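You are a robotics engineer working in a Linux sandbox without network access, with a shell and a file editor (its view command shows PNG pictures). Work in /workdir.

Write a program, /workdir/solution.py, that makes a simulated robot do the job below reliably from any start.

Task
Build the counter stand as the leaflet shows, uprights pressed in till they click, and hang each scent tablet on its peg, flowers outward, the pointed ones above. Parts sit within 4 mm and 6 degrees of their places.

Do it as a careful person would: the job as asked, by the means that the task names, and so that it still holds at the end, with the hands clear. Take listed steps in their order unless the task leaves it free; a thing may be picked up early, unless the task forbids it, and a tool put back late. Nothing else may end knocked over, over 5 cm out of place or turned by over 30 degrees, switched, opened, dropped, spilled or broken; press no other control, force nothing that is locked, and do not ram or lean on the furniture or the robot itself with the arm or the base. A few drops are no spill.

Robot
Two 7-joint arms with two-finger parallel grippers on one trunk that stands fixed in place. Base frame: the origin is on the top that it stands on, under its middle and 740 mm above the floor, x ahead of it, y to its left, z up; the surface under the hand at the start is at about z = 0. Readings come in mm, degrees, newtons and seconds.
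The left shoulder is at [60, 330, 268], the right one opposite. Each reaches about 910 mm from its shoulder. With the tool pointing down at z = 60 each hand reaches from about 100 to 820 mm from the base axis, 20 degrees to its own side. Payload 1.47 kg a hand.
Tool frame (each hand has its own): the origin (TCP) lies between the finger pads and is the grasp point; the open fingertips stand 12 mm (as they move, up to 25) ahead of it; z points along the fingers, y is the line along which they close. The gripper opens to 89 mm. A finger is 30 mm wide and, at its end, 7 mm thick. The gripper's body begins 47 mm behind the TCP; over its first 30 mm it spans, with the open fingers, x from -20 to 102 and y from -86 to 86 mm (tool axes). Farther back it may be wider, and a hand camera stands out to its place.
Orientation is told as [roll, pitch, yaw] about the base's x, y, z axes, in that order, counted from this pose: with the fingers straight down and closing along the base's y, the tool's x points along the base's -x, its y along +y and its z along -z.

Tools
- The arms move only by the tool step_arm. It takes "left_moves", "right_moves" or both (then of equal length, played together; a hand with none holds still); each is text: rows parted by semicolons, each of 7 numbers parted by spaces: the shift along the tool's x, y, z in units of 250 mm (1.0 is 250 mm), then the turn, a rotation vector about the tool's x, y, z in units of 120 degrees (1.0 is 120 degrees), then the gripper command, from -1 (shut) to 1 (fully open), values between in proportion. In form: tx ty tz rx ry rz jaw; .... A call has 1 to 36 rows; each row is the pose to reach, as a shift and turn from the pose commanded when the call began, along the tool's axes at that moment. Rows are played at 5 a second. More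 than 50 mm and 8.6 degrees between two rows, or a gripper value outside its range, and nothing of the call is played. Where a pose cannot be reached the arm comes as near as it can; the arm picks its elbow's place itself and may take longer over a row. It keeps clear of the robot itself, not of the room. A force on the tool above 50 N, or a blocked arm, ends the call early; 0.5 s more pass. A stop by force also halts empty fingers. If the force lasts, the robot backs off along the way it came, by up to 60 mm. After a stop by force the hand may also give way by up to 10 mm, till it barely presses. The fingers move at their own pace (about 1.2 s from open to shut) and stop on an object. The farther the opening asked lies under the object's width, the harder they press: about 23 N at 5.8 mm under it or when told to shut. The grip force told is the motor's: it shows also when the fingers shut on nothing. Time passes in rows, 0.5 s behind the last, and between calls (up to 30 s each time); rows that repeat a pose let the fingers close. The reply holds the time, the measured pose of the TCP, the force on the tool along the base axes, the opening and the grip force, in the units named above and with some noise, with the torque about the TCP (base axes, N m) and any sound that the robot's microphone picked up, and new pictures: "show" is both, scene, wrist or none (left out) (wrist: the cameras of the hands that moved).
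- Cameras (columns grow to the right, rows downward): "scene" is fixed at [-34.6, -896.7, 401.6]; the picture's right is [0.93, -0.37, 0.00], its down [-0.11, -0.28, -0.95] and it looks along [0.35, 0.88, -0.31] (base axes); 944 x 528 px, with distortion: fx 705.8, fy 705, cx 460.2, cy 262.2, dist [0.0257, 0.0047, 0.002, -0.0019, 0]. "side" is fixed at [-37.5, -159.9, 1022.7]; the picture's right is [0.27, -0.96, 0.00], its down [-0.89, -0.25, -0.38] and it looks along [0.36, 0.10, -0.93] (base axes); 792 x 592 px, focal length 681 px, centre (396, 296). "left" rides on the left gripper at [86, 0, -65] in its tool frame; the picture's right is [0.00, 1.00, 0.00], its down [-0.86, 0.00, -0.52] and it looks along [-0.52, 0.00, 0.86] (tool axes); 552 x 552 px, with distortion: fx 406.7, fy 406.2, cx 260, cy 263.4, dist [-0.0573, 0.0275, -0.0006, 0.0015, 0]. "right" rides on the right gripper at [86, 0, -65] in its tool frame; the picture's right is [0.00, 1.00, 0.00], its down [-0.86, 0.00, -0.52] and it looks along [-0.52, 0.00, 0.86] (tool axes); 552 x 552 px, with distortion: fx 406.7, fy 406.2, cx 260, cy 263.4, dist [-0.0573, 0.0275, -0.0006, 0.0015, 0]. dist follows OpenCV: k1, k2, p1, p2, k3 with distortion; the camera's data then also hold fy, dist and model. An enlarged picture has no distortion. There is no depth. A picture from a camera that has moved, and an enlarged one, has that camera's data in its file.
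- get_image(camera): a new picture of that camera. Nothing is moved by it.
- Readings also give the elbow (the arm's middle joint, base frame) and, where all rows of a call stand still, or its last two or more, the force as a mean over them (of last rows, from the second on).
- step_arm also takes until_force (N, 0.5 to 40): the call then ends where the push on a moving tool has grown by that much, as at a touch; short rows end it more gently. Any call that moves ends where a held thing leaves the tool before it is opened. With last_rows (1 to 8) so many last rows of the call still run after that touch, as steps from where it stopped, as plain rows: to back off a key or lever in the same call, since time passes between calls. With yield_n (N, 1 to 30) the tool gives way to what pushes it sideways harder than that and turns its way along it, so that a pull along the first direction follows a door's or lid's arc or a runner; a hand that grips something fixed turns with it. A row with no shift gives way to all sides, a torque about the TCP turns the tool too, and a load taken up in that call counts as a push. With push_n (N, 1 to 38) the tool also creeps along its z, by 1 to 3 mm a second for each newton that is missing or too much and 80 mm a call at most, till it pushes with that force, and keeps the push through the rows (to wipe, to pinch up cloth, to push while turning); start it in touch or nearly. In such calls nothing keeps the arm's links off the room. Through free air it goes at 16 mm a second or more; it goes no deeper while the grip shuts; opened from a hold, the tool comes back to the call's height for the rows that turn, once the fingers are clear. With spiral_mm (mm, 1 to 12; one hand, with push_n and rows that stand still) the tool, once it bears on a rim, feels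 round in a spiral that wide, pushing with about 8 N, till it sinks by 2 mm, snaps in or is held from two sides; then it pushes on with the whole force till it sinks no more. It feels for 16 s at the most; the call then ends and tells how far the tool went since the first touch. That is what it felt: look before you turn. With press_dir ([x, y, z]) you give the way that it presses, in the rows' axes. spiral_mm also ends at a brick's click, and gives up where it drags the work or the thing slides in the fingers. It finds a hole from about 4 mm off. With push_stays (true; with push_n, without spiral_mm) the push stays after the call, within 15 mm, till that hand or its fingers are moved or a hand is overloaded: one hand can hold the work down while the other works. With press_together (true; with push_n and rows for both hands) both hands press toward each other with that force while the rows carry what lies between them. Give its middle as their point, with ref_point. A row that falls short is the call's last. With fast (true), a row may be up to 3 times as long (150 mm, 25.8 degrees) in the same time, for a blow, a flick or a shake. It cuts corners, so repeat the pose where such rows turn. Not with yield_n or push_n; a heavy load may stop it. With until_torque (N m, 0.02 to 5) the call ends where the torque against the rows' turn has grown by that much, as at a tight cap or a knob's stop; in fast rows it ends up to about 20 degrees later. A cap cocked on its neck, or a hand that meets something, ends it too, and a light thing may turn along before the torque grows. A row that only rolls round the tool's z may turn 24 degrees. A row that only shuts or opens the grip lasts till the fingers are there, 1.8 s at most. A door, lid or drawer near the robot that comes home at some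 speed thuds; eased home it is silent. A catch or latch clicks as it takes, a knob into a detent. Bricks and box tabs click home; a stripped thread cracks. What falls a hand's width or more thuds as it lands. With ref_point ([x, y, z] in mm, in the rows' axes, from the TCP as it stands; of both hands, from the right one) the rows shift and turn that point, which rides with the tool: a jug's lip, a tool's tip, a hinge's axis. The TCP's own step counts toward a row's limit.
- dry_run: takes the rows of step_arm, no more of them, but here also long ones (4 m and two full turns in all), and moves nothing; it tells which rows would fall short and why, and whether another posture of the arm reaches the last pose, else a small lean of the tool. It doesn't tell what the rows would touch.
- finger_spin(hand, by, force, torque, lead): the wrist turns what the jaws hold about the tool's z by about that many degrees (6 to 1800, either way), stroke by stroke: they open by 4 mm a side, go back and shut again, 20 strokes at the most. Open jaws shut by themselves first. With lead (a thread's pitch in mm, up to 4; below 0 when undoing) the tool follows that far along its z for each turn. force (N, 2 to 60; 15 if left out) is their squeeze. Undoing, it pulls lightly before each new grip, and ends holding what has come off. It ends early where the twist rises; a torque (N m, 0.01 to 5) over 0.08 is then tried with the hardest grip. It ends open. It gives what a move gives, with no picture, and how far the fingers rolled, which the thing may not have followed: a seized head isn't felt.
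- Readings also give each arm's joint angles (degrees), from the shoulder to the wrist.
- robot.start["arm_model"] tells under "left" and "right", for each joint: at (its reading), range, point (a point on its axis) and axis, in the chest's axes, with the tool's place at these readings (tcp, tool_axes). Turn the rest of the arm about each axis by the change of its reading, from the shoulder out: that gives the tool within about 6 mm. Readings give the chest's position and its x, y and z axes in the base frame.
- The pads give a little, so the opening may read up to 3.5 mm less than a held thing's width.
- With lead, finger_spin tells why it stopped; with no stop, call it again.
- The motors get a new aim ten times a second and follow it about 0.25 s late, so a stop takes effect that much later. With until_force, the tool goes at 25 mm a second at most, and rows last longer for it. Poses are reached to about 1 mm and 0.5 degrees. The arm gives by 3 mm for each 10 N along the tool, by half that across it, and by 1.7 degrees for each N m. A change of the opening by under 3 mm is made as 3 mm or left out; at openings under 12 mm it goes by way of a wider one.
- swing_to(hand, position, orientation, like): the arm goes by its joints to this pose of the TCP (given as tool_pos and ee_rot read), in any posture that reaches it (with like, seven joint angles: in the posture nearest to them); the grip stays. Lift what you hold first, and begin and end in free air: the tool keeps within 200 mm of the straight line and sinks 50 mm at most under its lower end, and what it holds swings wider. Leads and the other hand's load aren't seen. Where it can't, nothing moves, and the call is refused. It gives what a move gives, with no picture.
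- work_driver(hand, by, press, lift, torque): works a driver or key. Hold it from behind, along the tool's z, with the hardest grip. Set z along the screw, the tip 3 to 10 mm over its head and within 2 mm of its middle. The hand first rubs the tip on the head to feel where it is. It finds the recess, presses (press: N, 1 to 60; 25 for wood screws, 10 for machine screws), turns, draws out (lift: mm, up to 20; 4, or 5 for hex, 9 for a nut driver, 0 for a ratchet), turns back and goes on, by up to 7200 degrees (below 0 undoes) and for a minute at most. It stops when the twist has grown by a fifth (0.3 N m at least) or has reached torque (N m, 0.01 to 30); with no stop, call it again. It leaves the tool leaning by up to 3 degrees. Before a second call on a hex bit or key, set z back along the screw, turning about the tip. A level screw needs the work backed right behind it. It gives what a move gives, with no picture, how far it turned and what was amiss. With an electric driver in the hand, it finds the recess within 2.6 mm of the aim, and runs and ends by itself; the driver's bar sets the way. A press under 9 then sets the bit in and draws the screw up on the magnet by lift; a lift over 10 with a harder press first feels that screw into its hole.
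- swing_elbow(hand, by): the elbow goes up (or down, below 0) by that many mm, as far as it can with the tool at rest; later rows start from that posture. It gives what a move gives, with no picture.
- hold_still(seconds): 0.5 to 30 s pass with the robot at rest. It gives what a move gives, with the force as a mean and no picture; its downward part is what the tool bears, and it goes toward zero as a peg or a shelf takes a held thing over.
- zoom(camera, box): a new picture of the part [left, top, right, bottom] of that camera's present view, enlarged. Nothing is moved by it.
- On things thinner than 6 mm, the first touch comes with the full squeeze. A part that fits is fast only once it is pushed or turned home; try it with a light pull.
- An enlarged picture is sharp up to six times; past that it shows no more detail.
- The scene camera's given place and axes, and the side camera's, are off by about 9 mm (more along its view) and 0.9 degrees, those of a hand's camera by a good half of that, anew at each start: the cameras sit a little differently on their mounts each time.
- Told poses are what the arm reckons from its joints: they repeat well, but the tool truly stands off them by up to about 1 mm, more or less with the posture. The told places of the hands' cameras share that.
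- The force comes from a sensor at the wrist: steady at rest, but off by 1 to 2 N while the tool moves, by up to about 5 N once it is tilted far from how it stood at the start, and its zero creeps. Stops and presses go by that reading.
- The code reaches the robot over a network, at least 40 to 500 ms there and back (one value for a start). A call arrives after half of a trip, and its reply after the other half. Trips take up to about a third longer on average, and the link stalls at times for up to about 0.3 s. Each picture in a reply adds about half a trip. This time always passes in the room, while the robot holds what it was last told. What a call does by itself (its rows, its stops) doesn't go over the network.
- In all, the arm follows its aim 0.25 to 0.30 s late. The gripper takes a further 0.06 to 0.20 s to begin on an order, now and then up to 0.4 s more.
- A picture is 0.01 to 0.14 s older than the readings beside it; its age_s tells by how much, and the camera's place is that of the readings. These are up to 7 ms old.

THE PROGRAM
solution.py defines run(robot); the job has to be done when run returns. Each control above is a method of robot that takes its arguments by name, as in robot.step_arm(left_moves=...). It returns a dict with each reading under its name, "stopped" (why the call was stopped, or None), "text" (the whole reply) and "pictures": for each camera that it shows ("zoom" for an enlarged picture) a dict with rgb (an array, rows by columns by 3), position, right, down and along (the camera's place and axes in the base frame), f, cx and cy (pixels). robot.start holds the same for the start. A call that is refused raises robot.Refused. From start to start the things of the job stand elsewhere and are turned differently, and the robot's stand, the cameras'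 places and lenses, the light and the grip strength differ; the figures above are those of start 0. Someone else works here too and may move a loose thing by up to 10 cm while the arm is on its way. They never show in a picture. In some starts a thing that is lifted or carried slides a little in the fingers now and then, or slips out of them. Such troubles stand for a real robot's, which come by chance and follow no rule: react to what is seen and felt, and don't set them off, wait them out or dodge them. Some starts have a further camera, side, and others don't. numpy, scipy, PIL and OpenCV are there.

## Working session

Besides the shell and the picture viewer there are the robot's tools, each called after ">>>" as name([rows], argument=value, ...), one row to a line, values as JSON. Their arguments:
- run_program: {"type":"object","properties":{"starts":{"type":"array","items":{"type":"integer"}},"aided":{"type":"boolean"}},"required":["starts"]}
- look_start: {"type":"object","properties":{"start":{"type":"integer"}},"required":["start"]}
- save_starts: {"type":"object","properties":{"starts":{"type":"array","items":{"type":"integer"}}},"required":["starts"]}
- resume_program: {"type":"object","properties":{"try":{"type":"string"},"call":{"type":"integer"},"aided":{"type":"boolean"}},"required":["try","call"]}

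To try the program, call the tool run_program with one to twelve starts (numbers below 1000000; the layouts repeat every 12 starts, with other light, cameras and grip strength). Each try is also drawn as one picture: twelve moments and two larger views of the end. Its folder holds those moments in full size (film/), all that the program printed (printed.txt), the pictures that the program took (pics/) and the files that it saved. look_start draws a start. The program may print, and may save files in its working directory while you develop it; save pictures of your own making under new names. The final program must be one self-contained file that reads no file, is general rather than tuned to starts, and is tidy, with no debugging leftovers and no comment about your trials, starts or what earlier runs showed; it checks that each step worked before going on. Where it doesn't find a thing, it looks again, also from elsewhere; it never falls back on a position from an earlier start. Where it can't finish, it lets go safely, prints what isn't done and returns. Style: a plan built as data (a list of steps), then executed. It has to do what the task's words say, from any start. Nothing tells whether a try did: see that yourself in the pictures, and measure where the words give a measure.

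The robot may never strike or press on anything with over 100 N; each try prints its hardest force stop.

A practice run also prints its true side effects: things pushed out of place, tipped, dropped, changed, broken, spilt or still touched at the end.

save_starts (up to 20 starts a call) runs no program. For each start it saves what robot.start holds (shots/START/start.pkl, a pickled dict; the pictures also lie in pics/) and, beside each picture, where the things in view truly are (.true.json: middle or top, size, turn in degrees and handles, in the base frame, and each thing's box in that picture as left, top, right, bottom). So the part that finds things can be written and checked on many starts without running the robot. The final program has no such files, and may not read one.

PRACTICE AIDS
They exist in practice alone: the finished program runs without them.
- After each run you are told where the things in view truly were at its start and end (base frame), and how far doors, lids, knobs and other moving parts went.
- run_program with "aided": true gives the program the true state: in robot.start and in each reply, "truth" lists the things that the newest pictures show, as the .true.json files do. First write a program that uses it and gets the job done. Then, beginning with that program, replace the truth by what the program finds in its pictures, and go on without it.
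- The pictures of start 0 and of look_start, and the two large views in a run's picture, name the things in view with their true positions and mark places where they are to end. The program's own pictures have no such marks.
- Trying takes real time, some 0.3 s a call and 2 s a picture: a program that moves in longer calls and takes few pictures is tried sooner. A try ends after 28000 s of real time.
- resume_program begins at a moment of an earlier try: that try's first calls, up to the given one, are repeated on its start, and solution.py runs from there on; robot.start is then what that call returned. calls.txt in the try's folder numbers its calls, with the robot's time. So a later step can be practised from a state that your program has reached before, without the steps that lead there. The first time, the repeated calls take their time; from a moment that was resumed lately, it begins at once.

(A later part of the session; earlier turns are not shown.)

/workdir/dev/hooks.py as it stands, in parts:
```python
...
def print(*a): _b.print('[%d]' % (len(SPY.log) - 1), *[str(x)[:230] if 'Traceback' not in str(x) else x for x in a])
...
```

```bash
cd /workdir; sed -n 146,177p src/06_parts.py; sed -n 242,303p src/06_parts.py; sed -n 16,113p src/07_scene.py; export OMP_NUM_THREADS=1; python3 - <<'E'
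import glob,re,json
from PIL import Image, ImageDraw
t={int(l.split()[0]):float(l.split()[1]) for l in open('runs/035_start190/calls.txt')}
fs=sorted(glob.glob('runs/035_start190/pics/*.png'))
sel=[f for f in fs if 740<t.get(int(f.split('/')[-1][:3]),0)<1130]
print(len(sel))
sel=sel[:30]
W=Image.new('RGB',(276*6,276*5),'white')
for k,f in enumerate(sel):
    im=Image.open(f).convert('RGB').resize((276,276)); ImageDraw.Draw(im).text((4,4),f.split('/')[-1],fill='red')
    W.paste(im,((k%6)*276,(k//6)*276))
W.save('tmp/loop190.png')
E
```

```text
class Upright(Part):
    holder = Solids.box((-30, -30, -8), (30, 30, FOOT_TENON - 0.5))
    supplied = move_by(0, 0, 8)
    rests = (move_by(0, 0, 8) @ turn(90 * Y),)
    turns = tuple(turn(angle * Z) for angle in range(0, 360, 6))
    play = (5, 5, 0.7, 1, 1, 0)
    guesses = 5
    way_in = (55 * Z, (FOOT_TENON + 5) * Z, 0 * Z)
    release = 14.0
    slack = (1.5, 1.5, 3, 1, 1, 0)
    secure, returnable = False, True

    def __init__(self, name, length, support, seat):
        super().__init__(name, upright_shape(length), support, seat)
        self.grasps = grasps_at((0, 0, length - 43), X, -Z, 16, 34, 0)[:1]
        for z in (length - 45, length - 70):
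            self.grasps += grasps_lying((0, 8, z), X, Y, (-40, -20, 0), 16, 36)

    def insert(self, rig, arm, goal):
        """Lowers the tenon into its socket and presses on till it clicks."""
        rig.heard = ""
        rig.glide(arm, self.tool_at(arm, goal, -4 * Z), step=2.0, until_force=6)
        if self.short_of(arm, goal)[2] > FOOT_TENON - 6:
            self.feel_for_hole(rig, arm, 10)
        if self.short_of(arm, goal)[2] > 6:
            raise Setback("the tenon didn't go into its socket")
        for force in (26, 36):
            if "snap" not in rig.heard:
                rig.glide(arm, shifted(arm.aim, -force * 0.6 * Z), step=1.0, until_force=force)
                rig.glide(arm, shifted(arm.aim, (arm.tool[2, 3] - arm.aim[2, 3]) * Z))
        self.secure = "snap" in rig.heard

class Tablet(Part):
    holder = Solids.box((-36, -28, -6), (36, 28, 9.5))
    supplied = move_by(0, 0, 6)
    rests = (move_by(0, -31, 5) @ turn(-90 * X), np.eye(4), move_by(-31, 0, 21) @ turn(90 * Y))
    leans = tuple(move_by(0, 0, z) @ turn(-tilt * X) @ turn(roll * Y) @ move_by(0, 0, -31)
                  for tilt, roll, z in ((90, 0, 22), (60, 0, 28), (30, 0, 40), (60, 90, 26), (25, 90, 34),
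                                        (60, 180, 28), (30, 180, 40), (45, 45, 34), (45, -45, 34)))
    play = (5, 5, 0.7, 1.5, 0.5, 5)
    way_in = (np.array([0, -42, HANG_DROP]), np.array([0, -27, HANG_DROP]), HANG_DROP * Z)
    release = 5.5
    slack = (1, 4, 1, 2, 2, 3)
    tolerance = (3.5, 5.5)
    FACE = np.array([(x, 0, z) for x in np.arange(-12, 13, 1.5) for z in np.arange(17, 39, 1.5)])

    def __init__(self, name, pointed, colour, support, peg):
        seat = move_by(PEG_XS[peg], -HANG_AHEAD, PEG_Z - HANG_DROP - EYELET_Z)
        super().__init__(name, tablet_shape(pointed, colour), support, seat)
        self.grasps = []
        for tilt in (15, 11, 7, 22, 30, 0, -12, -24, -36):
            approach = slanted(-Z, X, tilt)
            pad = np.array([0, -7 if tilt > 0 else 0, 29.5])
            self.grasps += grasps_at(pad - 12 * approach, X, approach, TABLET_WIDTH, 53, abs(tilt - 15) / 6)
        for tilt in (0, -25, 25, -12, 12, -36, 36, -48, 48):
            approach = slanted(-Z, Y, tilt)
            self.grasps += grasps_at(38 * Z - 13 * approach, Y, approach, 10, 22, 7 + abs(tilt) / 9)
        for tilt in (-18, -30, -42, -54, 42):
            approach = slanted(-Z, X, tilt)
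            self.grasps += grasps_at(33 * Z - 16 * approach, X, approach, TABLET_WIDTH, 51, UNUSUAL)
        for side in (-1, 1):
            leans = side * np.array([-48, -36, -20, 0, 20, 40])
            self.grasps += grasps_lying((0, 5 * side, 22), X, side * Y, leans, TABLET_WIDTH, 56)
            self.grasps += grasps_lying((0, 5 * side, 31), Z, side * Y, (0, -25, 25), TABLET_HEIGHT, 76)
            self.grasps += grasps_lying((-side, 0, 25), Y, side * X, (0, -25, 25), 10, 24)

    def both_ways(self, pose):
        return [pose] if stands(pose) else super().both_ways(pose)

    def stopovers(self):
        rests = super().stopovers()
        return rests + [rest @ turn(180 * Z) for rest in rests if not stands(rest)]

    def flowers(self, pose, views, others):
        """From -1 to 1: how clearly the pictures show a patterned front and a plain back."""
        evidence, weight = 0.0, 0.5
        for view in views:
            toward = carry(inv(pose), view.eye) - self.shape.centre
            points = carry(pose, self.FACE + 5 * np.sign(toward[1]) * Y)
            pixels = view.project(points)
            seen = view.inside(pixels) & ~Solids.join([others, view.blinds]).hides(points, view.eye, margin=1.5)
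            if seen.mean() > 0.5:
                colours = np.log(view.sample(view.smooth, pixels[None])[0, seen] + 12)
                x, _, z = self.FACE[seen].T / 25
                shading = np.column_stack([x, x * z, *(z ** k for k in range(4))])
                rest = colours - shading @ np.linalg.lstsq(shading, colours, rcond=None)[0]
                pattern = np.percentile(np.linalg.norm(rest, axis=1), 80)
                worth = ramp(abs(toward[1]) * view.focal[0] / norm(toward) ** 2, 0.15, 0.6) * seen.mean()
                evidence -= worth * np.sign(toward[1]) * np.clip(2 * np.log(pattern / 0.11 + 1e-3), -1, 1)
                weight += worth
        return evidence / weight

    def oriented(self, pose, views, others):
        return pose @ turn(180 * Z) if self.flowers(pose, views, others) < -0.2 else pose
class Scene:
    """The things on the table, where they were last seen, and the room that they leave."""

    def __init__(self):
        self.base, self.leaflet = Base("base", base_shape()), Leaflet("leaflet", leaflet_shape())
        self.parts = stand_parts(self.base)
        self.things = [self.base, self.leaflet, *self.parts]
        self.tall = [self.leaflet, *(part for part in self.parts if isinstance(part, Upright))]
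        self.surveyed = False

    def solids(self, *without, holders=True):
        known = [thing.shape.solids.at(thing.pose) for thing in self.things
                 if thing.pose is not None and thing not in without]
        return Solids.join(known + [thing.stand for thing in self.things if holders])

    def room(self, *without):
        """All that is in the way; until the survey is done, also wherever unseen things may be."""
        solids = [self.solids(*without), FIXTURES]
        if self.leaflet.pose is None:
            solids.append(Solids.box((480, -900, 0), (900, 900, 280)))
        else:
            solids.append(Solids.box((-210, 150, 0), (210, 300, 265)).at(self.leaflet.pose))
        if not self.surveyed:
            heights = [2 * thing.shape.centre[2] for thing in self.parts if thing.pose is None]
            solids.append(Solids.box((170, -900, 0), (900, 900, max(heights, default=0) + 15)))
        return Solids.join(solids)

    def put(self, thing, pose):
        """Notes a thing's pose; what is mounted on it goes along, and so does its holder."""
        thing.pose = pose
        if thing.in_holder(pose) and not thing.placed:
            thing.stand = thing.holder.at(placed(*pose[:3, 3], yaw_of(pose)))
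        for part in self.parts:
            if part.placed and part.support is thing:
                self.put(part, part.goal)

    def hiding(self, thing, pose):
        """The solids that may hide a thing at this pose."""
        holder = thing.holder.at(pose) if thing.in_holder(pose) else Solids()
        return Solids.join([self.solids(thing, holders=False), holder])

    def refit(self, thing, pose, views, spread=None, also=Solids()):
        """Fits a thing near a pose, in the best of the views."""
        spread = thing.play_at(pose) if spread is None else spread
        others = Solids.join([self.hiding(thing, pose), also])
        pivot = placed(*thing.centre(pose), yaw_of(pose))
        found = fit(thing.shape, pose, best_views(thing.shape, pose, views, others, 3), spread, others, pivot)
        found.pose = thing.oriented(found.pose, views, others)
        return found

    def spot_base(self, views):
        """The base as the best single view shows it, for a camera that isn't calibrated yet."""
        base = self.base
        fits = [fit(base.shape, pose, [view], UNCALIBRATED)
                for seed in Atlas(views, *AREA).scan(base.shape, base.supplied, 3)
                for pose in base.both_ways(seed) for view in views]
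        best = max(fits, key=lambda found: found.quality * found.share, default=None)
        if best and best.quality * best.share > SURE:
            base.pose = placed(*best.pose[:2, 3], 0, yaw_of(best.pose))

    def sightings(self, thing, atlas, fallen):
        """Fits of the thing at the likeliest places, as it is supplied or as it may have fallen."""
        flat, askew = thing.lies() if fallen else ([thing.supplied], [])
        for rests, leaning in ((flat, False), (askew, True)):
            for seed in (seed for rest in rests for seed in atlas.scan(thing.shape, rest, thing.guesses)):
                play = np.array(LEANING_PLAY if leaning else thing.play_at(seed))
                for pose in thing.both_ways(seed):
                    found = self.refit(thing, pose, atlas.views, play * (1, 1, 1, 1, 1, 1 if leaning else 3))
                    if found.quality > 0.6 * SURE:
                        yield self.refit(thing, found.pose, atlas.views, play / 2)

    def is_possible(self, thing, pose):
        """Whether a part has room at this pose, or a heavy thing could have been pushed there."""
        if isinstance(thing, Part):
            taken = Solids.join([self.solids(thing, holders=False), TOP])
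            return taken.gap(carry_balls(pose, thing.shape.balls)) > -3
        return thing.last_seen is None or thing.miss(pose, thing.last_seen)[0] < 160

    def find(self, things, views, fallen=True):
        """Searches the views for these things, the plainest first; returns those that it didn't find."""
        atlas = Atlas(views, *AREA)
        for thing in things:
            thing.pose = None
        for has_fallen, least in ((False, PLAIN), (False, SURE), (True, SURE))[:2 + fallen]:
            missing = [thing for thing in things if thing.pose is None and (thing.rests or not has_fallen)]
            sightings = [(shape, found) for shape, thing in {thing.shape: thing for thing in missing}.items()
                         for found in self.sightings(thing, atlas, has_fallen) if found.trust > least]
            for shape, found in sorted(sightings, key=lambda entry: -entry[1].trust * entry[1].share ** 0.5):
                thing = next((thing for thing in missing if thing.shape is shape and thing.pose is None), None)
                if thing and self.is_possible(thing, found.pose):
                    self.put(thing, found.pose)
        for thing in (thing for thing in things if thing.pose is not None):
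            again = self.refit(thing, thing.pose, views, np.minimum(thing.play_at(thing.pose), 1.5))
            if again.quality > SURE:
                self.put(thing, again.pose)
        return [thing for thing in things if thing.pose is None]


29
```

View /workdir/tmp/loop190.png

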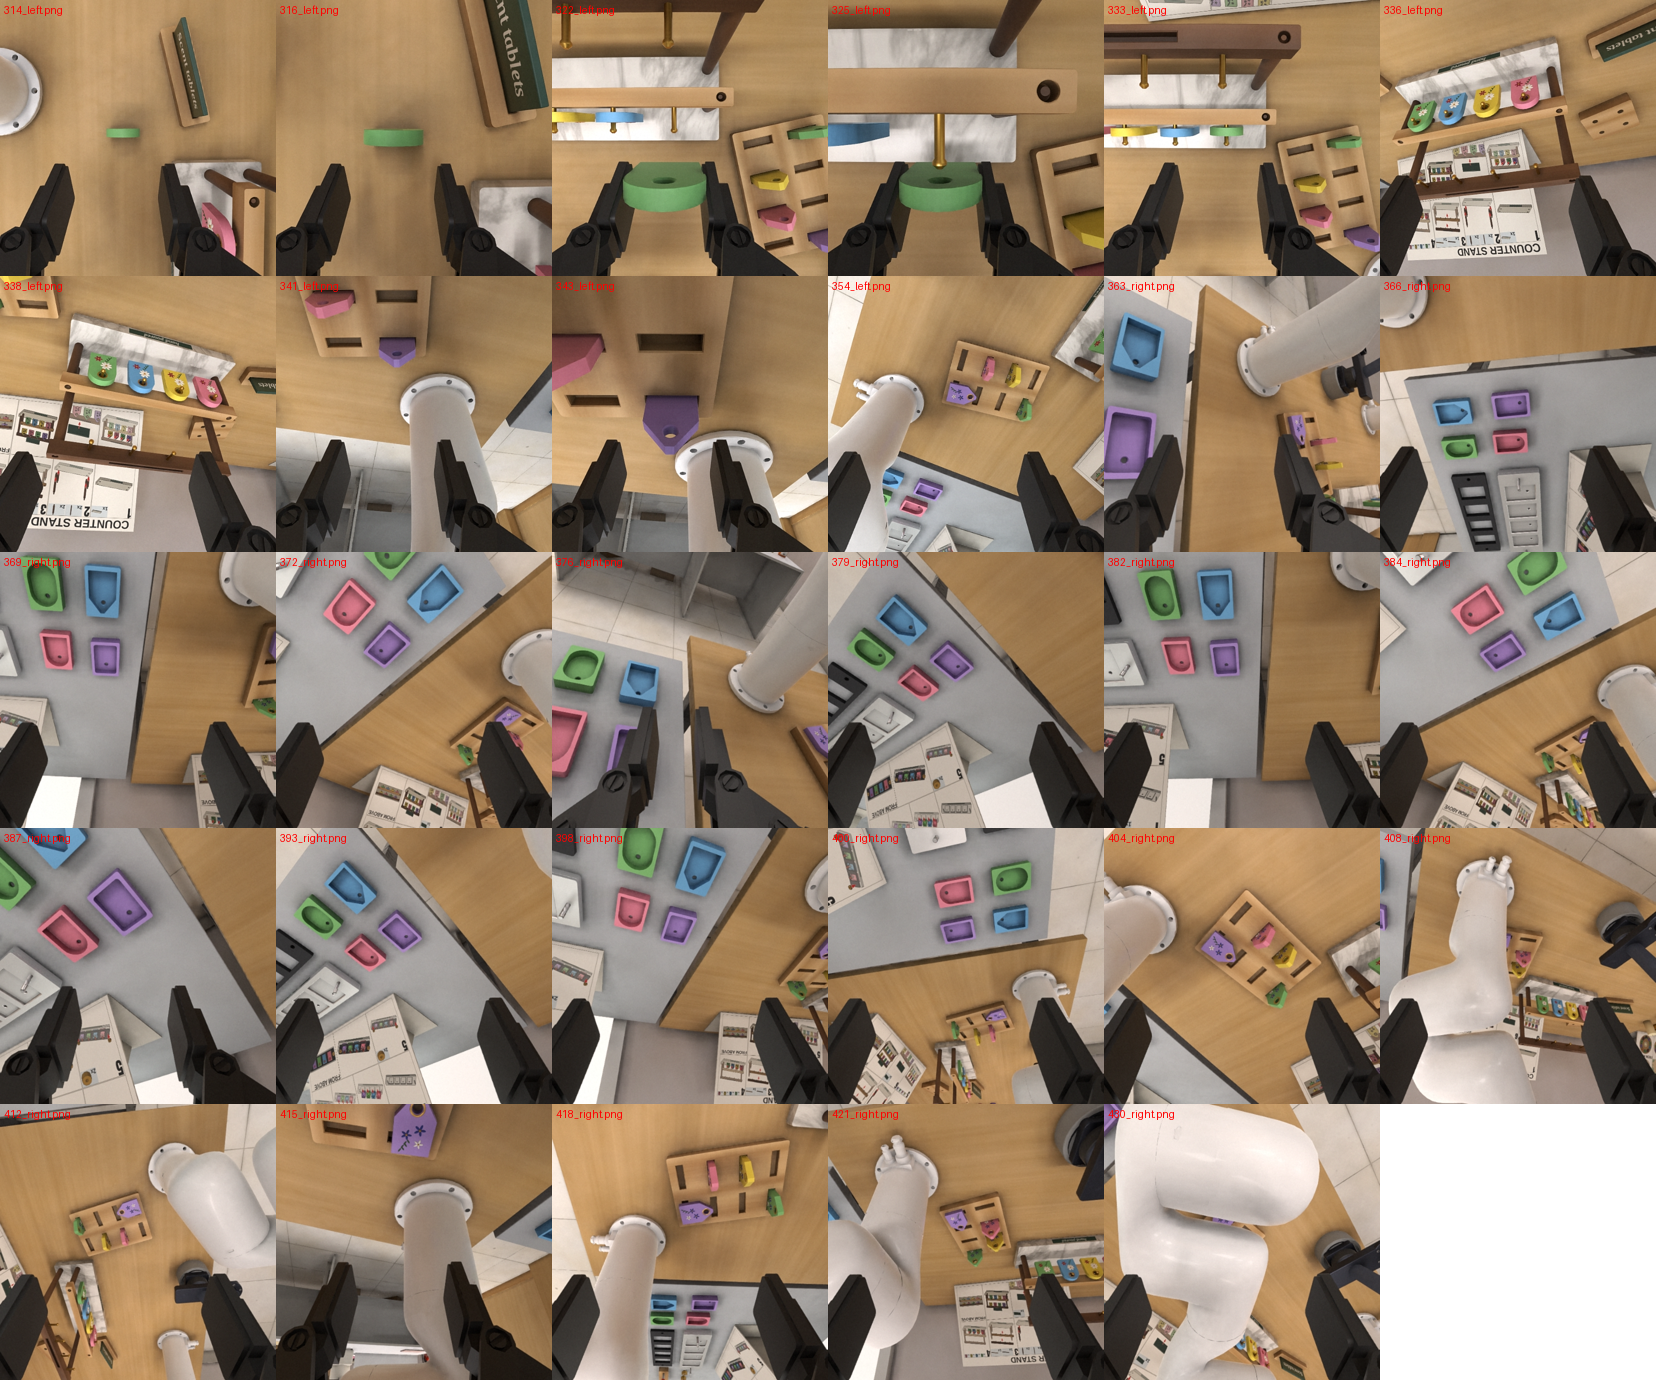

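```bash
cd /workdir; cat dev/lib.py; sed -n 1,361p src/03_vision.py
```

```text
"""dev: loads the sources as one module"""
import glob,pickle,json,sys,time,os
exec(compile(''.join(open(f).read() for f in sorted(glob.glob('/workdir/src/*.py'))),'/workdir/tmp/all.py','exec'))
open('/workdir/tmp/all.py','w').write(''.join(open(f).read() for f in sorted(glob.glob('/workdir/src/*.py'))))
sys.path.insert(0,'/workdir/dev')
from mont import montage
np.set_printoptions(suppress=True,precision=2,linewidth=200)
def view_of(pic,lens,width=88.7):
    told=frame(pic['position'],pic['right'],pic['along'])
    return View(pic,lens,width)
def load_view(path,lens,width=88.7):
    pic=json.load(open(path+'.json')); pic['rgb']=cv2.imread(path+'.png')[...,::-1]
    return view_of(pic,lens,width)
def overlay(view,fits,scale=2,crop=False):
    im=cv2.resize(view.smooth.astype(np.uint8)[...,::-1],None,fx=scale,fy=scale,interpolation=cv2.INTER_CUBIC); P=[]
    for f in fits:
        for e,off,clear in f.matches:
            if e.view is not view: continue
            for p,o,c in zip(e.pixels,off,clear):
                q=((p+.5)*scale-.5); P.append(q)
                cv2.circle(im,tuple((q*8).astype(int)),8,(0,255,0) if abs(o)<.8 and c>.5 else (0,255,255) if abs(o)<1.6 and c>.5 else (0,0,255),-1,cv2.LINE_AA,3)
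    if crop and P:
        lo=np.maximum(np.min(P,0)-25,0).astype(int); hi=(np.max(P,0)+25).astype(int); im=im[lo[1]:hi[1],lo[0]:hi[0]]
    return im
def desc(p): return '%s yaw %.2f tilt %.2f'%(p[:3,3],yaw_of(p),angle_between(p[:3,2],Z))
def load_run(d):
    L=pickle.load(open(glob.glob(f'/workdir/runs/{d}*/log.pkl')[0],'rb'))
    for n,kw,r in L:
        if isinstance(r,dict):
            for p in r['pictures'].values(): p['rgb']=cv2.imdecode(p['rgb'],1)
    return L
def load_survey(d):
    L=load_run(d); tags,truth=pickle.load(open(glob.glob(f'/workdir/runs/{d}*/tags.pkl')[0],'rb'))
    lens={h:Lens() for h in HANDS}; V=[]
    for i,tag in tags:
        (h,p),=L[i][2]['pictures'].items(); v=View(p,lens[h],88.7); v.tag,v.hand=tag,h; V.append(v)
    return V,lens,truth
def bgr(v): return v.smooth.astype(np.uint8)[...,::-1].copy()
SURVEYS=sorted(d.split('/')[-1] for d in glob.glob('/workdir/runs/00[89]_*'))
def truth_things(truth):
    """name -> list of poses (foot frames)"""
    out={}
    for t in truth:
        n=t['name']; p=placed(*t['centre'][:2],t['foot_top_z'][0],t['yaw'])
        if 'rail' in n: p=p@move_by(0,13,0)
        if not any(norm(p[:3,3]-q[:3,3])<5 for q in out.get(n,[])): out.setdefault(n,[]).append(p)
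    return out
RACK=[('yellow',0),('purple',1),('pink',1),('green',0),('yellow',1),('pink',0),('blue',0),('green',1)]
def true_parts(truth):
    T=truth_things(truth); out=[]
    tabs=T['arched scent tablet']+T['pointed scent tablet']; R=inv(tabs[0])
    tabs.sort(key=lambda p:(round((R@p)[1,3]/53),(R@p)[0,3]))
    out+=[(f'{c} {"pointed" if k else "arched"}',tablet_shape(k,c),p) for (c,k),p in zip(RACK,tabs)]
    out+=[('base',base_shape(),T['marble stand base'][0]),('sign',sign_shape(),T['header sign'][0]),('plain',rail_shape(False),T['plain peg rail'][0]),('slotted',rail_shape(True),T['slotted peg rail'][0])]
    out+=[(n,upright_shape(l),p) for n,l in(('short',114),('tall',198)) for p in T[n+' upright']]
    return out
LENSES=pickle.load(open('/workdir/tmp/lenses.pkl','rb'))
def looks(d,ks=None):
    """(call, record, view, scene, truth) for each recorded look"""
    d=glob.glob(f'/workdir/runs/{d}*')[0]; L=pickle.load(open(d+'/log.pkl','rb')); rec=pickle.load(open(d+'/rec.pkl','rb'))
    for k,r in rec.items():
        if ks is not None and k not in ks: continue
        p=L[k][2]['pictures'][r['arm']]; lens=Lens(); lens.error,lens.table=LENSES.get((d.split('/')[-1],r['arm']),r['error']),r['table']
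        S=Scene(); B=[Arm(h,L[0][2]).trunk(np.array(L[k][2][h+'_joint angles'])).grown(-22) for h in HANDS]
        if r['held'] and r['caller']=='views_of': B.append(next(t for t in S.things if t.name==r['held']).shape.solids.at(r['tool']@r['grip']))
        v=View(dict(p,rgb=cv2.imdecode(p['rgb'],1)),lens,r['tool'],r['width'],Solids.join(B)); S.surveyed=r['surveyed']
        for t in S.things: t.pose,t.placed=r['things'][t.name]
        S.by={t.name:t for t in S.things}
        yield k,r,v,S,L[k][2].get('truth',[])


# ---------------------------------------------------------------- pictures

ORIENTATIONS = 8
EDGE_NOISE, EDGE_BIAS = 2.0, 1.0   # in pixels

# Each colour as lit and as shaded, and how far it may stray: the logarithms of red over
# green, green over blue and brightness, all relative to the wooden top.
COLOURS = {
    "wood": ((-0.01, -0.06, 0.3), (0.05, 0.06, -0.4), 0.07),
    "white": ((-0.19, -0.36, 0.65), (-0.17, -0.32, 0.05), 0.08),
    "brown": ((0.05, -0.18, -0.65), (0.2, 0.08, -1.25), 0.11),
    "forest": ((-0.38, -0.3, -0.3), (-0.17, -0.06, -0.8), 0.11),
    "yellow": ((-0.12, 0.42, 0.3), (0.0, 0.72, -0.6), 0.15),
    "green": ((-0.56, 0.06, 0.15), (-0.34, 0.18, -0.7), 0.13),
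    "blue": ((-0.62, -0.61, 0.25), (-0.36, -0.49, -0.5), 0.12),
    "purple": ((0.0, -0.77, 0.3), (0.04, -0.65, -0.5), 0.12),
    "pink": ((0.29, -0.51, 0.3), (0.34, -0.35, -0.6), 0.13),
}


class Lens:
    """What has been learnt about one hand's camera: its mounting error and its colours."""

    def __init__(self):
        self.error = np.zeros(6)
        self.table = None


class View:
    """One picture with its camera, and what blocks its sight: the fingers, and the solids given."""

    def __init__(self, picture, lens, tool, width, blinds=Solids()):
        self.lens, self.tool = lens, tool
        self.focal = np.array([picture["f"], picture.get("fy", picture["f"])], float)
        self.middle = np.array([picture["cx"], picture["cy"]], float)
        self.dist = np.array(picture.get("dist", np.zeros(5)), float)
        self.blinds = Solids.join([finger_solids(width).at(self.tool), blinds])
        self.smooth = cv2.GaussianBlur(np.ascontiguousarray(picture["rgb"], np.float32), (0, 0), 0.8)
        self.size = np.array(self.smooth.shape[1::-1])
        self.noise = max(float(np.percentile(self.gradient()[1], 35)), 0.003)
        self.cache = {}

    def camera(self, error=None):
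        error = self.lens.error if error is None else error
        return self.tool @ CAMERA_MOUNT @ move_by(*error[:3]) @ turn(error[3:])

    @property
    def eye(self):
        return self.camera()[:3, 3]

    def project(self, points, error=None):
        q = carry(inv(self.camera(error)), points)
        depth = np.maximum(q[..., 2], 1.0)
        x, y = np.clip(q[..., 0] / depth, -1.5, 1.5), np.clip(q[..., 1] / depth, -1.5, 1.5)
        k1, k2, p1, p2, k3 = self.dist
        r2 = x * x + y * y
        gain = 1 + r2 * (k1 + r2 * (k2 + r2 * k3))
        bent = np.stack([x * gain + 2 * p1 * x * y + p2 * (r2 + 2 * x * x),
                         y * gain + p1 * (r2 + 2 * y * y) + 2 * p2 * x * y], -1)
        return bent * self.focal + self.middle

    def inside(self, pixels, border=3):
        return ((pixels >= border) & (pixels <= self.size - 1 - border)).all(-1)

    def sample(self, image, pixels):
        pixels = pixels.astype(np.float32)
        return cv2.remap(image, pixels[..., 0], pixels[..., 1], cv2.INTER_LINEAR,
                         borderMode=cv2.BORDER_REPLICATE)

    def cached(self, key, make):
        if key not in self.cache:
            self.cache[key] = make()
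        return self.cache[key]

    def gradient(self):
        """The colour gradient's direction, and its strength relative to brightness."""
        gx, gy = (cv2.Sobel(self.smooth, cv2.CV_32F, *order) / 8 for order in ((1, 0), (0, 1)))
        xx, yy, xy = (gx * gx).sum(-1), (gy * gy).sum(-1), (gx * gy).sum(-1)
        strength = np.sqrt((xx + yy + np.hypot(xx - yy, 2 * xy)) / 2)
        return np.arctan2(2 * xy, xx - yy) / 2, strength / (self.smooth.mean(-1) + 60)

    def edge_distances(self):
        """For faint and for clear edges of each orientation, the distance to the nearest one."""
        def make():
            angle, strength = self.gradient()
            grid = np.dstack(np.meshgrid(*map(np.arange, self.size)))
            across = np.dstack([np.cos(angle), np.sin(angle)])
            ridge = ((strength >= self.sample(strength, grid + across))
                     & (strength >= self.sample(strength, grid - across)))
            maps = np.empty((2, ORIENTATIONS, *strength.shape), np.uint8)
            for k in range(ORIENTATIONS):
                aligned = ridge & (np.abs(np.cos(angle - k * np.pi / ORIENTATIONS)) > 0.94)
                for level, floor in enumerate((3 * self.noise, 3 * self.noise + 0.025)):
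                    blank = (~(aligned & (strength > floor))).astype(np.uint8)
                    maps[level, k] = np.minimum(4 * cv2.distanceTransform(blank, cv2.DIST_L2, 3), 255)
            return maps
        return self.cached("distances", make)

    def likeness(self, colour):
        """How much each pixel looks like this colour, from 0 to 1."""
        def make():
            log = np.log((self.smooth + 4) / (self.lens.table + 4))
            mix = np.array([[1, 0, 1 / 3], [-1, 1, 1 / 3], [0, -1, 1 / 3]]) * (1, 1, 0.25)
            tones, strays = log @ mix.astype(np.float32), {}
            for name, (lit, shaded, tolerance) in COLOURS.items():
                lit, shaded = (np.float32((1, 1, 0.25)) * np.float32(end) for end in (lit, shaded))
                along = np.clip((tones - lit) @ (shaded - lit) / norm(shaded - lit) ** 2, 0, 1)
                off = tones - lit - along[..., None] * (shaded - lit)
                strays[name] = np.sqrt(np.einsum("ijk,ijk->ij", off, off)) / tolerance
            least = np.min(list(strays.values()), 0)
            return {name: np.uint8(255 * ramp(stray, 1.9, 0.9) * ramp(stray - least, 0.5, 0))
                    for name, stray in strays.items()}
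        return self.cached("likeness", make)[colour] / np.float32(255)

    def unmasked(self):
        """1 where the picture shows the room, 0 where its sight is blocked."""
        def make():
            grid = np.dstack(np.meshgrid(*(np.arange(2, size, 4) for size in self.size)))
            rays = np.c_[((grid - self.middle) / self.focal).reshape(-1, 2), np.ones(grid.size // 2)]
            hidden = self.blinds.hides(carry(self.camera(), 600 * rays), self.eye, margin=2)
            return cv2.resize(np.float32(~hidden.reshape(grid.shape[:2])), self.size.tolist())
        return self.cached("unmasked", make)


def table_colour(views):
    """The wooden top's colour in these views: the middle one of their warm pixels."""
    pixels = np.vstack([view.smooth[:340:5, ::5].reshape(-1, 3) for view in views])
    warmth = np.log((pixels[:, 0] + 4) / (pixels[:, 2] + 4))
    usual = np.percentile(warmth, 65)
    return np.median(pixels[np.abs(warmth - usual) < 0.1], 0)


# ---------------------------------------------------------------- fitting a shape to pictures

@dataclass
class Edges:
    """The points of a shape's edges that one view shows."""
    view: View
    local: np.ndarray
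    pixels: np.ndarray
    normals: np.ndarray
    outline: np.ndarray
    tinted: np.ndarray
    scale: float
    share: float


def visible_edges(shape, pose, view, others, most=320):
    eye = view.eye
    points, tangents, first, second = shape.vectors.transpose(1, 0, 2)
    toward = unit(carry(inv(pose), eye) - points)
    a, b = np.einsum("ij,ij->i", first, toward), np.einsum("ij,ij->i", second, toward)
    rim = (a > 0) != (b > 0)
    keep = np.select([shape.kinds == Shape.SHARP, shape.kinds == Shape.SMOOTH],
                     [(a > 0) | (b > 0), rim], a > 0.3)
    index = np.flatnonzero(keep)
    index = index[~shape.solids.hides(points[index], carry(inv(pose), eye), 0.7, -0.7)]
    whole = max(len(index), 1)
    index = index[view.inside(view.project(carry(pose, points[index])), 5)]
    world = carry(pose, points[index])
    index = index[~(others.hides(world, eye, margin=0.4) | view.blinds.hides(world, eye, margin=0.8))]
    share = len(index) / whole
    pixels = view.project(carry(pose, points[index]))
    along = view.project(carry(pose, points[index] + 0.2 * tangents[index])) - pixels
    normals = unit(along[:, ::-1] * (1, -1))
    outward = np.where((shape.kinds[index] == Shape.MARK)[:, None], second[index], first[index] + second[index])
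    out = view.project(carry(pose, points[index] + 0.2 * outward)) - pixels
    normals *= np.where(np.einsum("ij,ij->i", out, normals) < 0, -1, 1)[:, None]
    scale = view.focal[0] / norm(carry(pose, shape.centre) - eye)
    some = np.flatnonzero(np.linalg.norm(along, axis=1) > 0.04 * scale)
    cells = np.c_[pixels[some] // 2.5, np.round(normals[some] * 1.5)]
    some = some[np.sort(np.unique(cells, axis=0, return_index=True)[1])]
    if len(some) > most:
        some = some[np.linspace(0, len(some) - 1, most).astype(int)]
    index = index[some]
    outline = rim[index] | (shape.kinds[index] == Shape.MARK)
    tinted = shape.tinted[index] & (shape.kinds[index] != Shape.MARK) & rim[index]
    return Edges(view, points[index], pixels[some], normals[some], outline, tinted, scale, share)


def find_edges(edges, reach):
    """For each point, how far out along its normal the picture's edge lies, and how clear it is."""
    view, step = edges.view, 0.5
    offsets = np.arange(-reach - 1.5, reach + 1.6, step)
    lines = edges.pixels[:, None] + offsets[:, None] * edges.normals[:, None]
    along = edges.normals[:, None, ::-1] * (1, -1)
    profile = sum(view.sample(view.smooth, lines + k * along) for k in (-1, 0, 1)) / 3
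    slope = np.linalg.norm(profile[:, 2:] - profile[:, :-2], axis=-1) / (2 * step)
    slope = (slope[:, :-2] + 2 * slope[:, 1:-1] + slope[:, 2:]) / 4
    before, here, after = slope[:, :-2], slope[:, 1:-1], slope[:, 2:]
    offsets = offsets[3:-3]
    strength = here / (profile[:, 3:-3].mean(-1) + 60)
    clear = ramp(strength, 1.5 * view.noise, 4 * view.noise + 0.008)
    merit = ((here >= before) & (here > after)) * np.sqrt(here) * np.exp(-(offsets / reach) ** 2)
    rows, best = np.arange(len(here)), merit.argmax(1)
    a, b, c = before[rows, best], here[rows, best], after[rows, best]
    offset = offsets[best] + step * np.clip((a - c) / np.minimum(2 * (a - 2 * b + c), -1e-6), -0.5, 0.5)
    return offset, clear[rows, best] * (merit[rows, best] > 0)


@dataclass
class Fit:
    """A fitted pose; score is the share of the outline that the pictures confirm."""
    pose: np.ndarray
    score: float = 0.0
    tint: float = 0.0
    share: float = 0.0
    matches: list = field(default_factory=list)

    @property
    def quality(self):
        return self.score * float(ramp(self.tint, 0.1, 0.45))

    @property
    def trust(self):
        """The quality for a search, which one view alone can easily mislead."""
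        return self.quality - 0.22 * (len(self.matches) < 2)


class Fitter:
    """Moves a shape from a guessed pose till its edges lie on those in the pictures.

    spread tells how far the guess may be off: three shifts and three turns, along
    and about the axes of pivot (by default the base axes, at the shape's centre).
    """

    def __init__(self, shape, guess, views, spread, others=Solids(), pivot=None):
        self.shape, self.guess, self.views, self.others = shape, guess, views, others
        self.spread = np.array(spread, float)
        self.pivot = move_by(*carry(guess, shape.centre)) if pivot is None else pivot

    def pose(self, x):
        return self.pivot @ move_by(*x[:3]) @ turn(x[3:]) @ inv(self.pivot) @ self.guess

    def linearised(self, x, most):
        """Each view's edges at x, with the pixels' derivatives by the six parameters."""
        poses = [self.pose(x + 0.05 * step) for step in np.eye(6)]
        for view in self.views:
            edges = visible_edges(self.shape, self.pose(x), view, self.others, most)
            if len(edges.pixels) >= 8:
                moved = np.stack([view.project(carry(p, edges.local)) for p in poses], -1)
                yield edges, (moved - edges.pixels[..., None]) / 0.05

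    def search(self, x):
        """A random search that narrows, round by round, about its best guesses."""
        random = np.random.default_rng(0)
        best, width = x[None], self.spread
        for round_ in range(6):
            seen = list(self.linearised(best[0], 140))
            if not seen:
                break
            count = 2500 if round_ == 0 else 700
            tries = best[random.integers(len(best), size=count)] + random.normal(size=(count, 6)) * width
            tries = np.vstack([best, np.clip(tries, -3 * self.spread, 3 * self.spread)])
            merit = sum(self.merit(edges, slopes, tries - best[0], width) for edges, slopes in seen)
            merit = merit / sum(len(edges.pixels) for edges, _ in seen)
            merit -= 0.004 * ((tries / np.maximum(self.spread, 1e-6)) ** 2).sum(1)
            best, width = tries[np.argsort(-merit)[:24 if round_ < 3 else 6]], width * 0.45
        return best[0]

    def merit(self, edges, slopes, steps, width):
        view = edges.view
        wander = np.median(np.linalg.norm(slopes * width, axis=(1, 2)))
        blur = float(np.clip(0.25 * wander, 1.0, 12.0))
        pixels = edges.pixels + (steps @ slopes.reshape(-1, 6).T).reshape(len(steps), -1, 2)

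        def flat(p):
            p = np.clip(p + 0.5, 0, view.size - 1).astype(np.int32)
            return p[..., 1] * view.size[0] + p[..., 0]
        angle = np.arctan2(edges.normals[:, 1], edges.normals[:, 0])
        bins = np.round(angle * ORIENTATIONS / np.pi).astype(int) % ORIENTATIONS
        index = flat(pixels) + bins * view.size.prod()
        falloff = np.exp(-0.5 * (np.arange(256) / 4 / blur) ** 2).astype(np.float32)
        faint, clear = view.edge_distances().reshape(2, -1)
        merit = (0.4 * falloff[faint[index]] + 0.6 * falloff[clear[index]]) @ np.where(edges.outline, 1, 0.6)
        if self.shape.colour != "wood":
            likeness = view.likeness(self.shape.colour).ravel()
            step = edges.normals[edges.tinted] * max(1.5 * edges.scale, blur, 2.0)
            rim = pixels[:, edges.tinted]
            merit += 0.6 * (likeness[flat(rim - step)] - 0.6 * likeness[flat(rim + step)]).sum(1)
        return merit

    def refine(self, x):
        """Least squares on the edges found nearby; a seventh unknown lets the outline swell."""
        prior = np.diag(1 / np.maximum([*self.spread, EDGE_BIAS], 1e-3) ** 2)
        for reach in (4.0, 3.0, 2.0, 2.0):
            matches, rows = [], []
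            for edges, slopes in self.linearised(x, 320):
                matches.append((edges, *find_edges(edges, reach)))
                rows.append(np.c_[np.einsum("pk,pkj->pj", edges.normals, slopes), edges.outline])
            if not matches:
                return Fit(self.pose(x))
            rows, (outline, offsets, clear) = np.vstack(rows), map(np.concatenate, zip(
                *((edges.outline, offset, clear) for edges, offset, clear in matches)))
            weights, step = clear * np.where(outline, 1, 0.5) / EDGE_NOISE ** 2, np.zeros(7)
            for _ in range(5):
                robust = weights / (1 + ((offsets - rows @ step) / (0.3 * reach)) ** 2) ** 2
                step = np.linalg.solve(rows.T @ (rows * robust[:, None]) + prior,
                                       rows.T @ (robust * offsets) - prior[:, :6] @ x)
            x = x + step[:6]
        close = ramp(np.abs(offsets - rows @ step), 1.8, 0.8)
        seen, counts = [edges for edges, _, _ in matches], np.where(outline, 1, 0.15)
        return Fit(self.pose(x), float((clear * close) @ counts / max(counts.sum(), 12)),
                   self.tint(seen), max(edges.share for edges in seen), matches)

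    def tint(self, seen):
        """How well the colour just inside the outline agrees with the shape's."""
        values = [edges.view.sample(edges.view.likeness(self.shape.colour),
                                    (edges.pixels - edges.normals * max(2 * edges.scale, 2))[None])[0]
                  [edges.tinted] for edges in seen]
        return float(np.concatenate([*values, np.full(4, 0.4)]).mean())

    def run(self):
        return self.refine(self.search(np.zeros(6)))


def fit(shape, guess, views, spread, others=Solids(), pivot=None):
    return Fitter(shape, guess, views, spread, others, pivot).run()


UNCALIBRATED = (8, 8, 8, 0.5, 0.5, 2)


def fingertips_in(views):
    """The fit of the open fingertips, which alone stay sharp in the views' median."""
    view = copy.copy(views[0])
    view.smooth, view.blinds, view.cache = np.median([view.smooth for view in views], 0), Solids(), {}
    return fit(fingertips_shape(), view.tool, [view], (2, 2, 2, 0, 0, 0))


def calibrate(lens, shape, pose, views, others):
    """Finds a camera's mounting error, and the shape's pose, from views of it from several sides.

    The fingertips, whose place is known, tell the camera's shift from its turn.
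    """
    for spread in (UNCALIBRATED, (2, 2, 2, 0.3, 0.3, 0.4), (1, 1, 1, 0.2, 0.2, 0.2)):
        fits = [fit(shape, pose, [view], spread, others) for view in views]
        matches = [match for found in fits if found.score > 0.6 for match in found.matches]
        if len(matches) < 3:
            return None
        fingers = fingertips_in(views)
        own = fingers.matches if fingers.score > 0.75 and spread is not UNCALIBRATED else []

        def moved(x):
            return move_by(*x[6:9]) @ turn(x[9] * Z, pose[:3, 3]) @ pose

        def misses(x, at, edges, offset, clear):
            pixels = edges.view.project(carry(at, edges.local), x[:6])
            return clear * (np.einsum("ij,ij->i", pixels - edges.pixels, edges.normals) - offset)

        def residuals(x):
            return np.concatenate([x[:6] / (3.5, 3.5, 8, 0.3, 0.3, 0.3), [moved(x)[2, 3] / (0.5 if own else 0.01)],
                                   *(misses(x, moved(x), *match) for match in matches),
                                   *(np.tile(misses(x, views[0].tool, *match), 20) for match in own)])
        x = np.r_[lens.error, np.zeros(4)]
        for loss in ("linear", "cauchy"):
            x = least_squares(residuals, x, loss=loss).x
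        lens.error, pose = x[:6], moved(x)
    return pose
```

```bash
cd /workdir; cat src/04_search.py; sed -n 1,15p src/07_scene.py; sed -n 37,130p src/06_parts.py; sed -n 337,344p src/05_arm.py; cat runs/035_start190/pics/366_right.json; cat dev/resume.py; cat dev/build.sh; ls dev
```

```text
# ---------------------------------------------------------------- searching the table

class Atlas:
    """Several views laid over one another, on level planes above a part of the table."""
    CELL = 3.0

    def __init__(self, views, low, high):
        self.views, self.low = views, np.array(low, float)
        axes = (np.arange(a, b, self.CELL) for a, b in zip(low, high))
        self.grid = np.dstack(np.meshgrid(*axes, indexing="ij"))
        self.levels = {}

    def level(self, z):
        """At this height: each colour's mean likeness, and the edges as doubled-angle vectors."""
        if z not in self.levels:
            points = np.dstack([self.grid, np.full(self.grid.shape[:2], z)])
            sums, count = dict.fromkeys([*COLOURS, "edges"], 0), 0.6
            for view in (view for view in self.views if view.eye[2] > z + 60):
                pixels = view.project(points)
                seen = view.sample(view.unmasked(), pixels) * view.inside(pixels)
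                flat = view.sample(view.smooth, pixels)
                slope = cv2.Sobel(flat, cv2.CV_32F, 0, 1) + 1j * cv2.Sobel(flat, cv2.CV_32F, 1, 0)
                edges = (slope ** 2).sum(-1) / (8 * flat.mean(-1) + 480) ** 2
                sums["edges"] += seen * edges / (np.abs(edges) + 0.03 ** 2)
                for name in COLOURS:
                    sums[name] += seen * view.sample(view.likeness(name), pixels)
                count = count + seen
            self.levels[z] = {name: total / count * np.ones(points.shape[:2], np.float32)
                              for name, total in sums.items()}
        return self.levels[z]

    def template(self, shape, rest):
        """What to expect of the shape at rest: (x, y, height, map, weight) for each probe."""
        def some(rows, count):
            return rows[np.linspace(0, len(rows) - 1, min(count, len(rows))).astype(int)]
        balls = carry_balls(rest, shape.balls[shape.balls[:, 3] > 0.9 * shape.balls[:, 3].max()])
        inside = some(balls[np.random.default_rng(0).permutation(len(balls))], 24)
        probes = [(x, y, 20 * round(z / 20) or 6, shape.colour, 1 / len(inside)) for x, y, z, _ in inside]
        if shape.colour != "wood":
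            low, high = balls[:, :3].min(0), balls[:, :3].max(0)
            ring = oblong(*(high - low)[:2] + 2 * balls[0, 3] + 16) + (low + high)[:2] / 2
            ring = np.linspace(ring, np.roll(ring, 1, 0), 4, endpoint=False).reshape(-1, 2)
            probes += [(x, y, 20 * round((low + high)[2] / 40) or 6, shape.colour, -0.6 / 16) for x, y in ring]
        points = carry(rest, shape.vectors[:, 0])
        tangents, first, second = (shape.vectors[:, 1:] @ rest[:3, :3].T).transpose(1, 0, 2)
        upper = (np.abs(tangents[:, 2]) < 0.05) & (np.maximum(first[:, 2], second[:, 2]) > 0.45)
        upper = some(np.flatnonzero(upper & (shape.kinds != Shape.SMOOTH)), 60)
        if len(upper) == 60:
            probes += [(x, y, 4 * round(z / 4), "edges", -complex(tx, -ty) ** 2 / 60)
                       for (x, y, z), (tx, ty, _) in zip(points[upper], tangents[upper])]
        return probes

    def scan(self, shape, rest, count):
        """The likeliest poses of the shape, as it rests, with its front on the robot's side."""
        probes = self.template(shape, rest)
        reach = max(np.hypot(x, y) for x, y, *_ in probes)
        pad, (rows, columns) = int(reach / self.CELL) + 2, self.grid.shape[:2]
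        maps = {(z, name): np.pad(self.level(z)[name], pad) for _, _, z, name, _ in probes}
        yaws = np.linspace(0, -180, int(np.pi * reach / 5) + 1, endpoint=False)
        best, best_yaw = np.full((rows, columns), -9.0), np.zeros((rows, columns))
        for yaw in yaws:
            spin, total = np.exp(1j * np.radians(yaw)), np.zeros((rows, columns), np.float32)
            for x, y, z, name, weight in probes:
                at = complex(x, y) * spin / self.CELL
                i, j = pad + round(at.real), pad + round(at.imag)
                values = maps[z, name][i:i + rows, j:j + columns]
                total += (values * complex(weight / spin ** 2)).real if name == "edges" else values * weight
            best_yaw[total > best], best = yaw, np.maximum(best, total)
        for _ in range(count):
            i, j = np.unravel_index(best.argmax(), best.shape)
            if best[i, j] < 0.2:
                break
            pose = placed(*self.grid[i, j], 0, best_yaw[i, j])
            yield pose @ rest
            apart = np.abs((self.grid - self.grid[i, j]) @ pose[:2, :2])
            best[(apart < np.maximum(np.abs([probe[:2] for probe in probes]).max(0), 24)).all(-1)] = -9


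def best_views(shape, pose, views, others, count):
    """The views that show the most of the shape, from different sides."""
    seen = [visible_edges(shape, pose, view, others) for view in views]
    worth = {edges.view: edges.share ** 2 * edges.scale for edges in seen if len(edges.pixels) >= 8}
    centre, chosen = carry(pose, shape.centre), []
    while worth and len(chosen) < count:
        chosen.append(max(worth, key=worth.get))
        del worth[chosen[-1]]
        for view in worth:
            worth[view] *= 0.4 + 0.6 * ramp(angle_between(view.eye - centre, chosen[-1].eye - centre), 0, 30)
    return chosen


# ---------------------------------------------------------------- what is known about the table

AREA = ((60, -620), (760, 520))   # the part of the top that is searched
TOP = Solids.box((-400, -1500, -200), (1500, 1500, 0))
FIXTURES = Solids.join([
    Solids.rod(0 * Z, 55 * Z, 52), Solids.box((-150, -32, 85), (73, 32, 112), 6),               # the mast's foot
    Solids.box((-200, -45, 0), (20, 45, 1200)),                                                 # the mast
    Solids.box((715, -1500, 0), (1000, 1500, 2000)),                                            # the wall
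    Solids.box((130, 530, 0), (900, 1500, 90)), Solids.box((500, 530, 0), (900, 1500, 280))])   # others' work
LEANING_PLAY = (8, 8, 8, 11, 11, 9)
SURE, PLAIN = 0.5, 0.77           # the qualities from which a fit counts, and is beyond doubt


def stands(pose):
    return pose[2, 2] > 0.95


class Thing:
    """Something on the table: its shape, and its pose when that is known."""
    holder = Solids()                 # what it stands in when it is as supplied
    supplied = np.eye(4)              # how it then stands
    rests = ()                        # the other ways in which it can rest on the table
    leans = ()                        # and the ways in which it may lean on something
    turns = (np.eye(4),)              # the turns that leave it looking the same
    play = (6, 6, 0.7, 0.2, 0.2, 2)   # how far it may be from where it was last seen
    guesses = 3                       # how many places a search tries for it
    marks = np.zeros((1, 3))          # the points, from its centre, by which its place is judged

    def __init__(self, name, shape):
        self.name, self.shape = name, shape
        self.pose, self.stand, self.placed = None, Solids(), False
        self.last_seen = None         # its pose when it was lost from sight

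    def lose(self, pose):
        self.last_seen, self.pose, self.placed = pose, None, False

    def expected(self):
        """Where to look first when it has been lost, with the play to allow there, or None."""
        return self.last_seen, self.play

    def centre(self, pose):
        return carry(pose, self.shape.centre)

    def in_holder(self, pose):
        return stands(pose) and abs(pose[2, 3] - self.supplied[2, 3]) < 3

    def play_at(self, pose):
        return self.play if stands(pose) and pose[2, 3] < self.supplied[2, 3] + 3 else (5, 5, 1.5, 3, 3, 4)

    def lies(self):
        """The ways in which it may have come to rest after a fall: flat, raised, or leaning."""
        flat = [*self.rests, *([] if len(self.holder.radii) else [self.supplied])]
        return flat, [shifted(rest, 16 * Z) for rest in flat] + list(self.leans)

    def both_ways(self, pose):
        """The poses that a search doesn't tell from this one."""
        return [pose, turn(180 * Z, self.centre(pose)) @ pose]

    def oriented(self, pose, views, others):
        """The pose, turned round if something other than its edges shows that it should be."""
        return pose

    def miss(self, pose, goal):
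        """How far a pose is from a goal, in mm and degrees."""
        def angle(turned):
            return norm(rotvec_of(inv(turned) @ pose))
        goal, marks = min((goal @ spin for spin in self.turns), key=angle), self.shape.centre + self.marks
        return np.array([max(map(norm, carry(pose, marks) - carry(goal, marks))), angle(goal)])


class Base(Thing):
    back = np.zeros(3)                # the way that its back faces, once that is known

    def oriented(self, pose, views, others):
        return pose @ turn(180 * Z) if pose[:3, 1] @ self.back < 0 else pose


class Leaflet(Thing):
    play = (8, 8, 2, 1.5, 0.3, 2)
    guesses = 1


class Part(Thing):
    """A part of the stand, with its seat in the axes of the thing that carries it."""
    way_in = ()                       # offsets from the seat: free air, the entry, the end
    release = 6.0                     # how much wider the fingers go to let it go
    slack = (1, 1, 5, 1, 1, 1)        # how far it may be from its seat once it is let go there
    tolerance = (3.0, 4.0)            # how near its seat it has to be seen: mm and degrees
    secure = True                     # false while it still has to click
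    returnable = False                # whether it goes back into its holder as into its seat

    def __init__(self, name, shape, support, seat):
        super().__init__(name, shape)
        self.support, self.seat = support, seat
        self.home = None              # where it was taken from its holder, if it can go back there

    @property
    def goal(self):
        return self.support.pose @ self.seat

    def expected(self):
        apart = self.centre(self.last_seen) - self.centre(self.goal)
        return (self.goal, np.add(self.slack, 1)) if norm(apart[:2]) < 40 else None

    def stopovers(self):
        """The ways in which it can be set down, the best first."""
        return sorted(self.lies()[0], key=stands, reverse=True)
    def look(self, arm, at_load=False):
        """A picture from the hand's camera; what the hand holds only blocks it, unless it is looked at."""
        picture = self.play(arm, [arm.aim], show="wrist")["pictures"][arm.name]
        blinds = [each.trunk(each.joints).grown(-22) for each in self.arms]
        if arm.held and not at_load:
            blinds.append(arm.held.shape.solids.at(arm.tool @ arm.grip))
        return View(picture, arm.lens, arm.tool, arm.width, Solids.join(blinds))

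{"position": [251.2, -385.2, 380.6], "right": [0.9959, -0.0905, 0.0007], "down": [-0.0815, -0.8938, 0.441], "along": [-0.0394, -0.4393, -0.8975], "f": 406.7, "cx": 260.0, "cy": 263.4, "fy": 406.2, "dist": [-0.0573, 0.0275, -0.0006, 0.0015, 0], "model": "radial", "age_s": 0.022}"""dev: resume.py RUN call count -> solution.py that goes on from the state saved at that call"""
import pickle,glob,sys,base64,os
d=glob.glob(f'/workdir/runs/{sys.argv[1]}*')[0]; S=pickle.load(open(d+'/states.pkl','rb'))
if len(sys.argv)<3: print({k:s['step'].replace('mount the ','') for k,s in S.items()}); sys.exit()
s=dict(S[int(sys.argv[2])],count=int(sys.argv[3]))
os.system('sh /workdir/dev/build.sh')
open('/workdir/solution.py','a').write('_RESUME = _pickle.loads(_b64.b64decode(%r))\n'%base64.b64encode(pickle.dumps(s)))
print('resume',d.split('/')[-1],'call',s['calls'],s['step'])
cd /workdir; cat src/*.py dev/hooks.py > solution.py; python3 -m py_compile solution.py && python3 -m pyflakes solution.py 2>/dev/null | head
build.sh
cal.py
cal0.py
calls.py
cam0.py
ed.py
hooks.py
kin0.py
lib.py
mc.py
mc2.py
mc3.py
mc4.py
mc5.py
mc6.py
meas0.py
meas1.py
meas2.py
mini.py
mont.py
oldstates.py
poses.py
replay.py
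resume.py
slips.py
st.py
survey0.py
t1.py
t10.py
t100.py
t101.py
t102.py
t103.py
t104.py
t105.py
t106.py
t107.py
t108.py
t109.py
t11.py
t110.py
t111.py
t112.py
t113.py
t12.py
t13.py
t14.py
t15.py
t16.py
t17.py
t17b.py
t18.py
t19.py
t2.py
t20.py
t21.py
t22.py
t23.py
t24.py
t25.py
t26.py
t27.py
t28.py
t29.py
t3.py
t30.py
t31.py
t32.py
t33.py
t4.py
t40.py
t41.py
t42.py
t43.py
t44.py
t45.py
t46.py
t47.py
t48.py
t49.py
t5.py
t50.py
t51.py
t52.py
t53.py
t54.py
t55.py
t56.py
t57.py
t58.py
t59.py
t6.py
t60.py
t61.py
t62.py
t63.py
t64.py
t65.py
t66.py
t67.py
t68.py
t7.py
t70.py
t71.py
t72.py
t73.py
t74.py
t75.py
t8.py
t80.py
t81.py
t82.py
t83.py
t84.py
t85.py
t86.py
t87.py
t88.py
t89.py
t9.py
t90.py
t91.py
t92.py
t93.py
t94.py
times.py
tr.py
```

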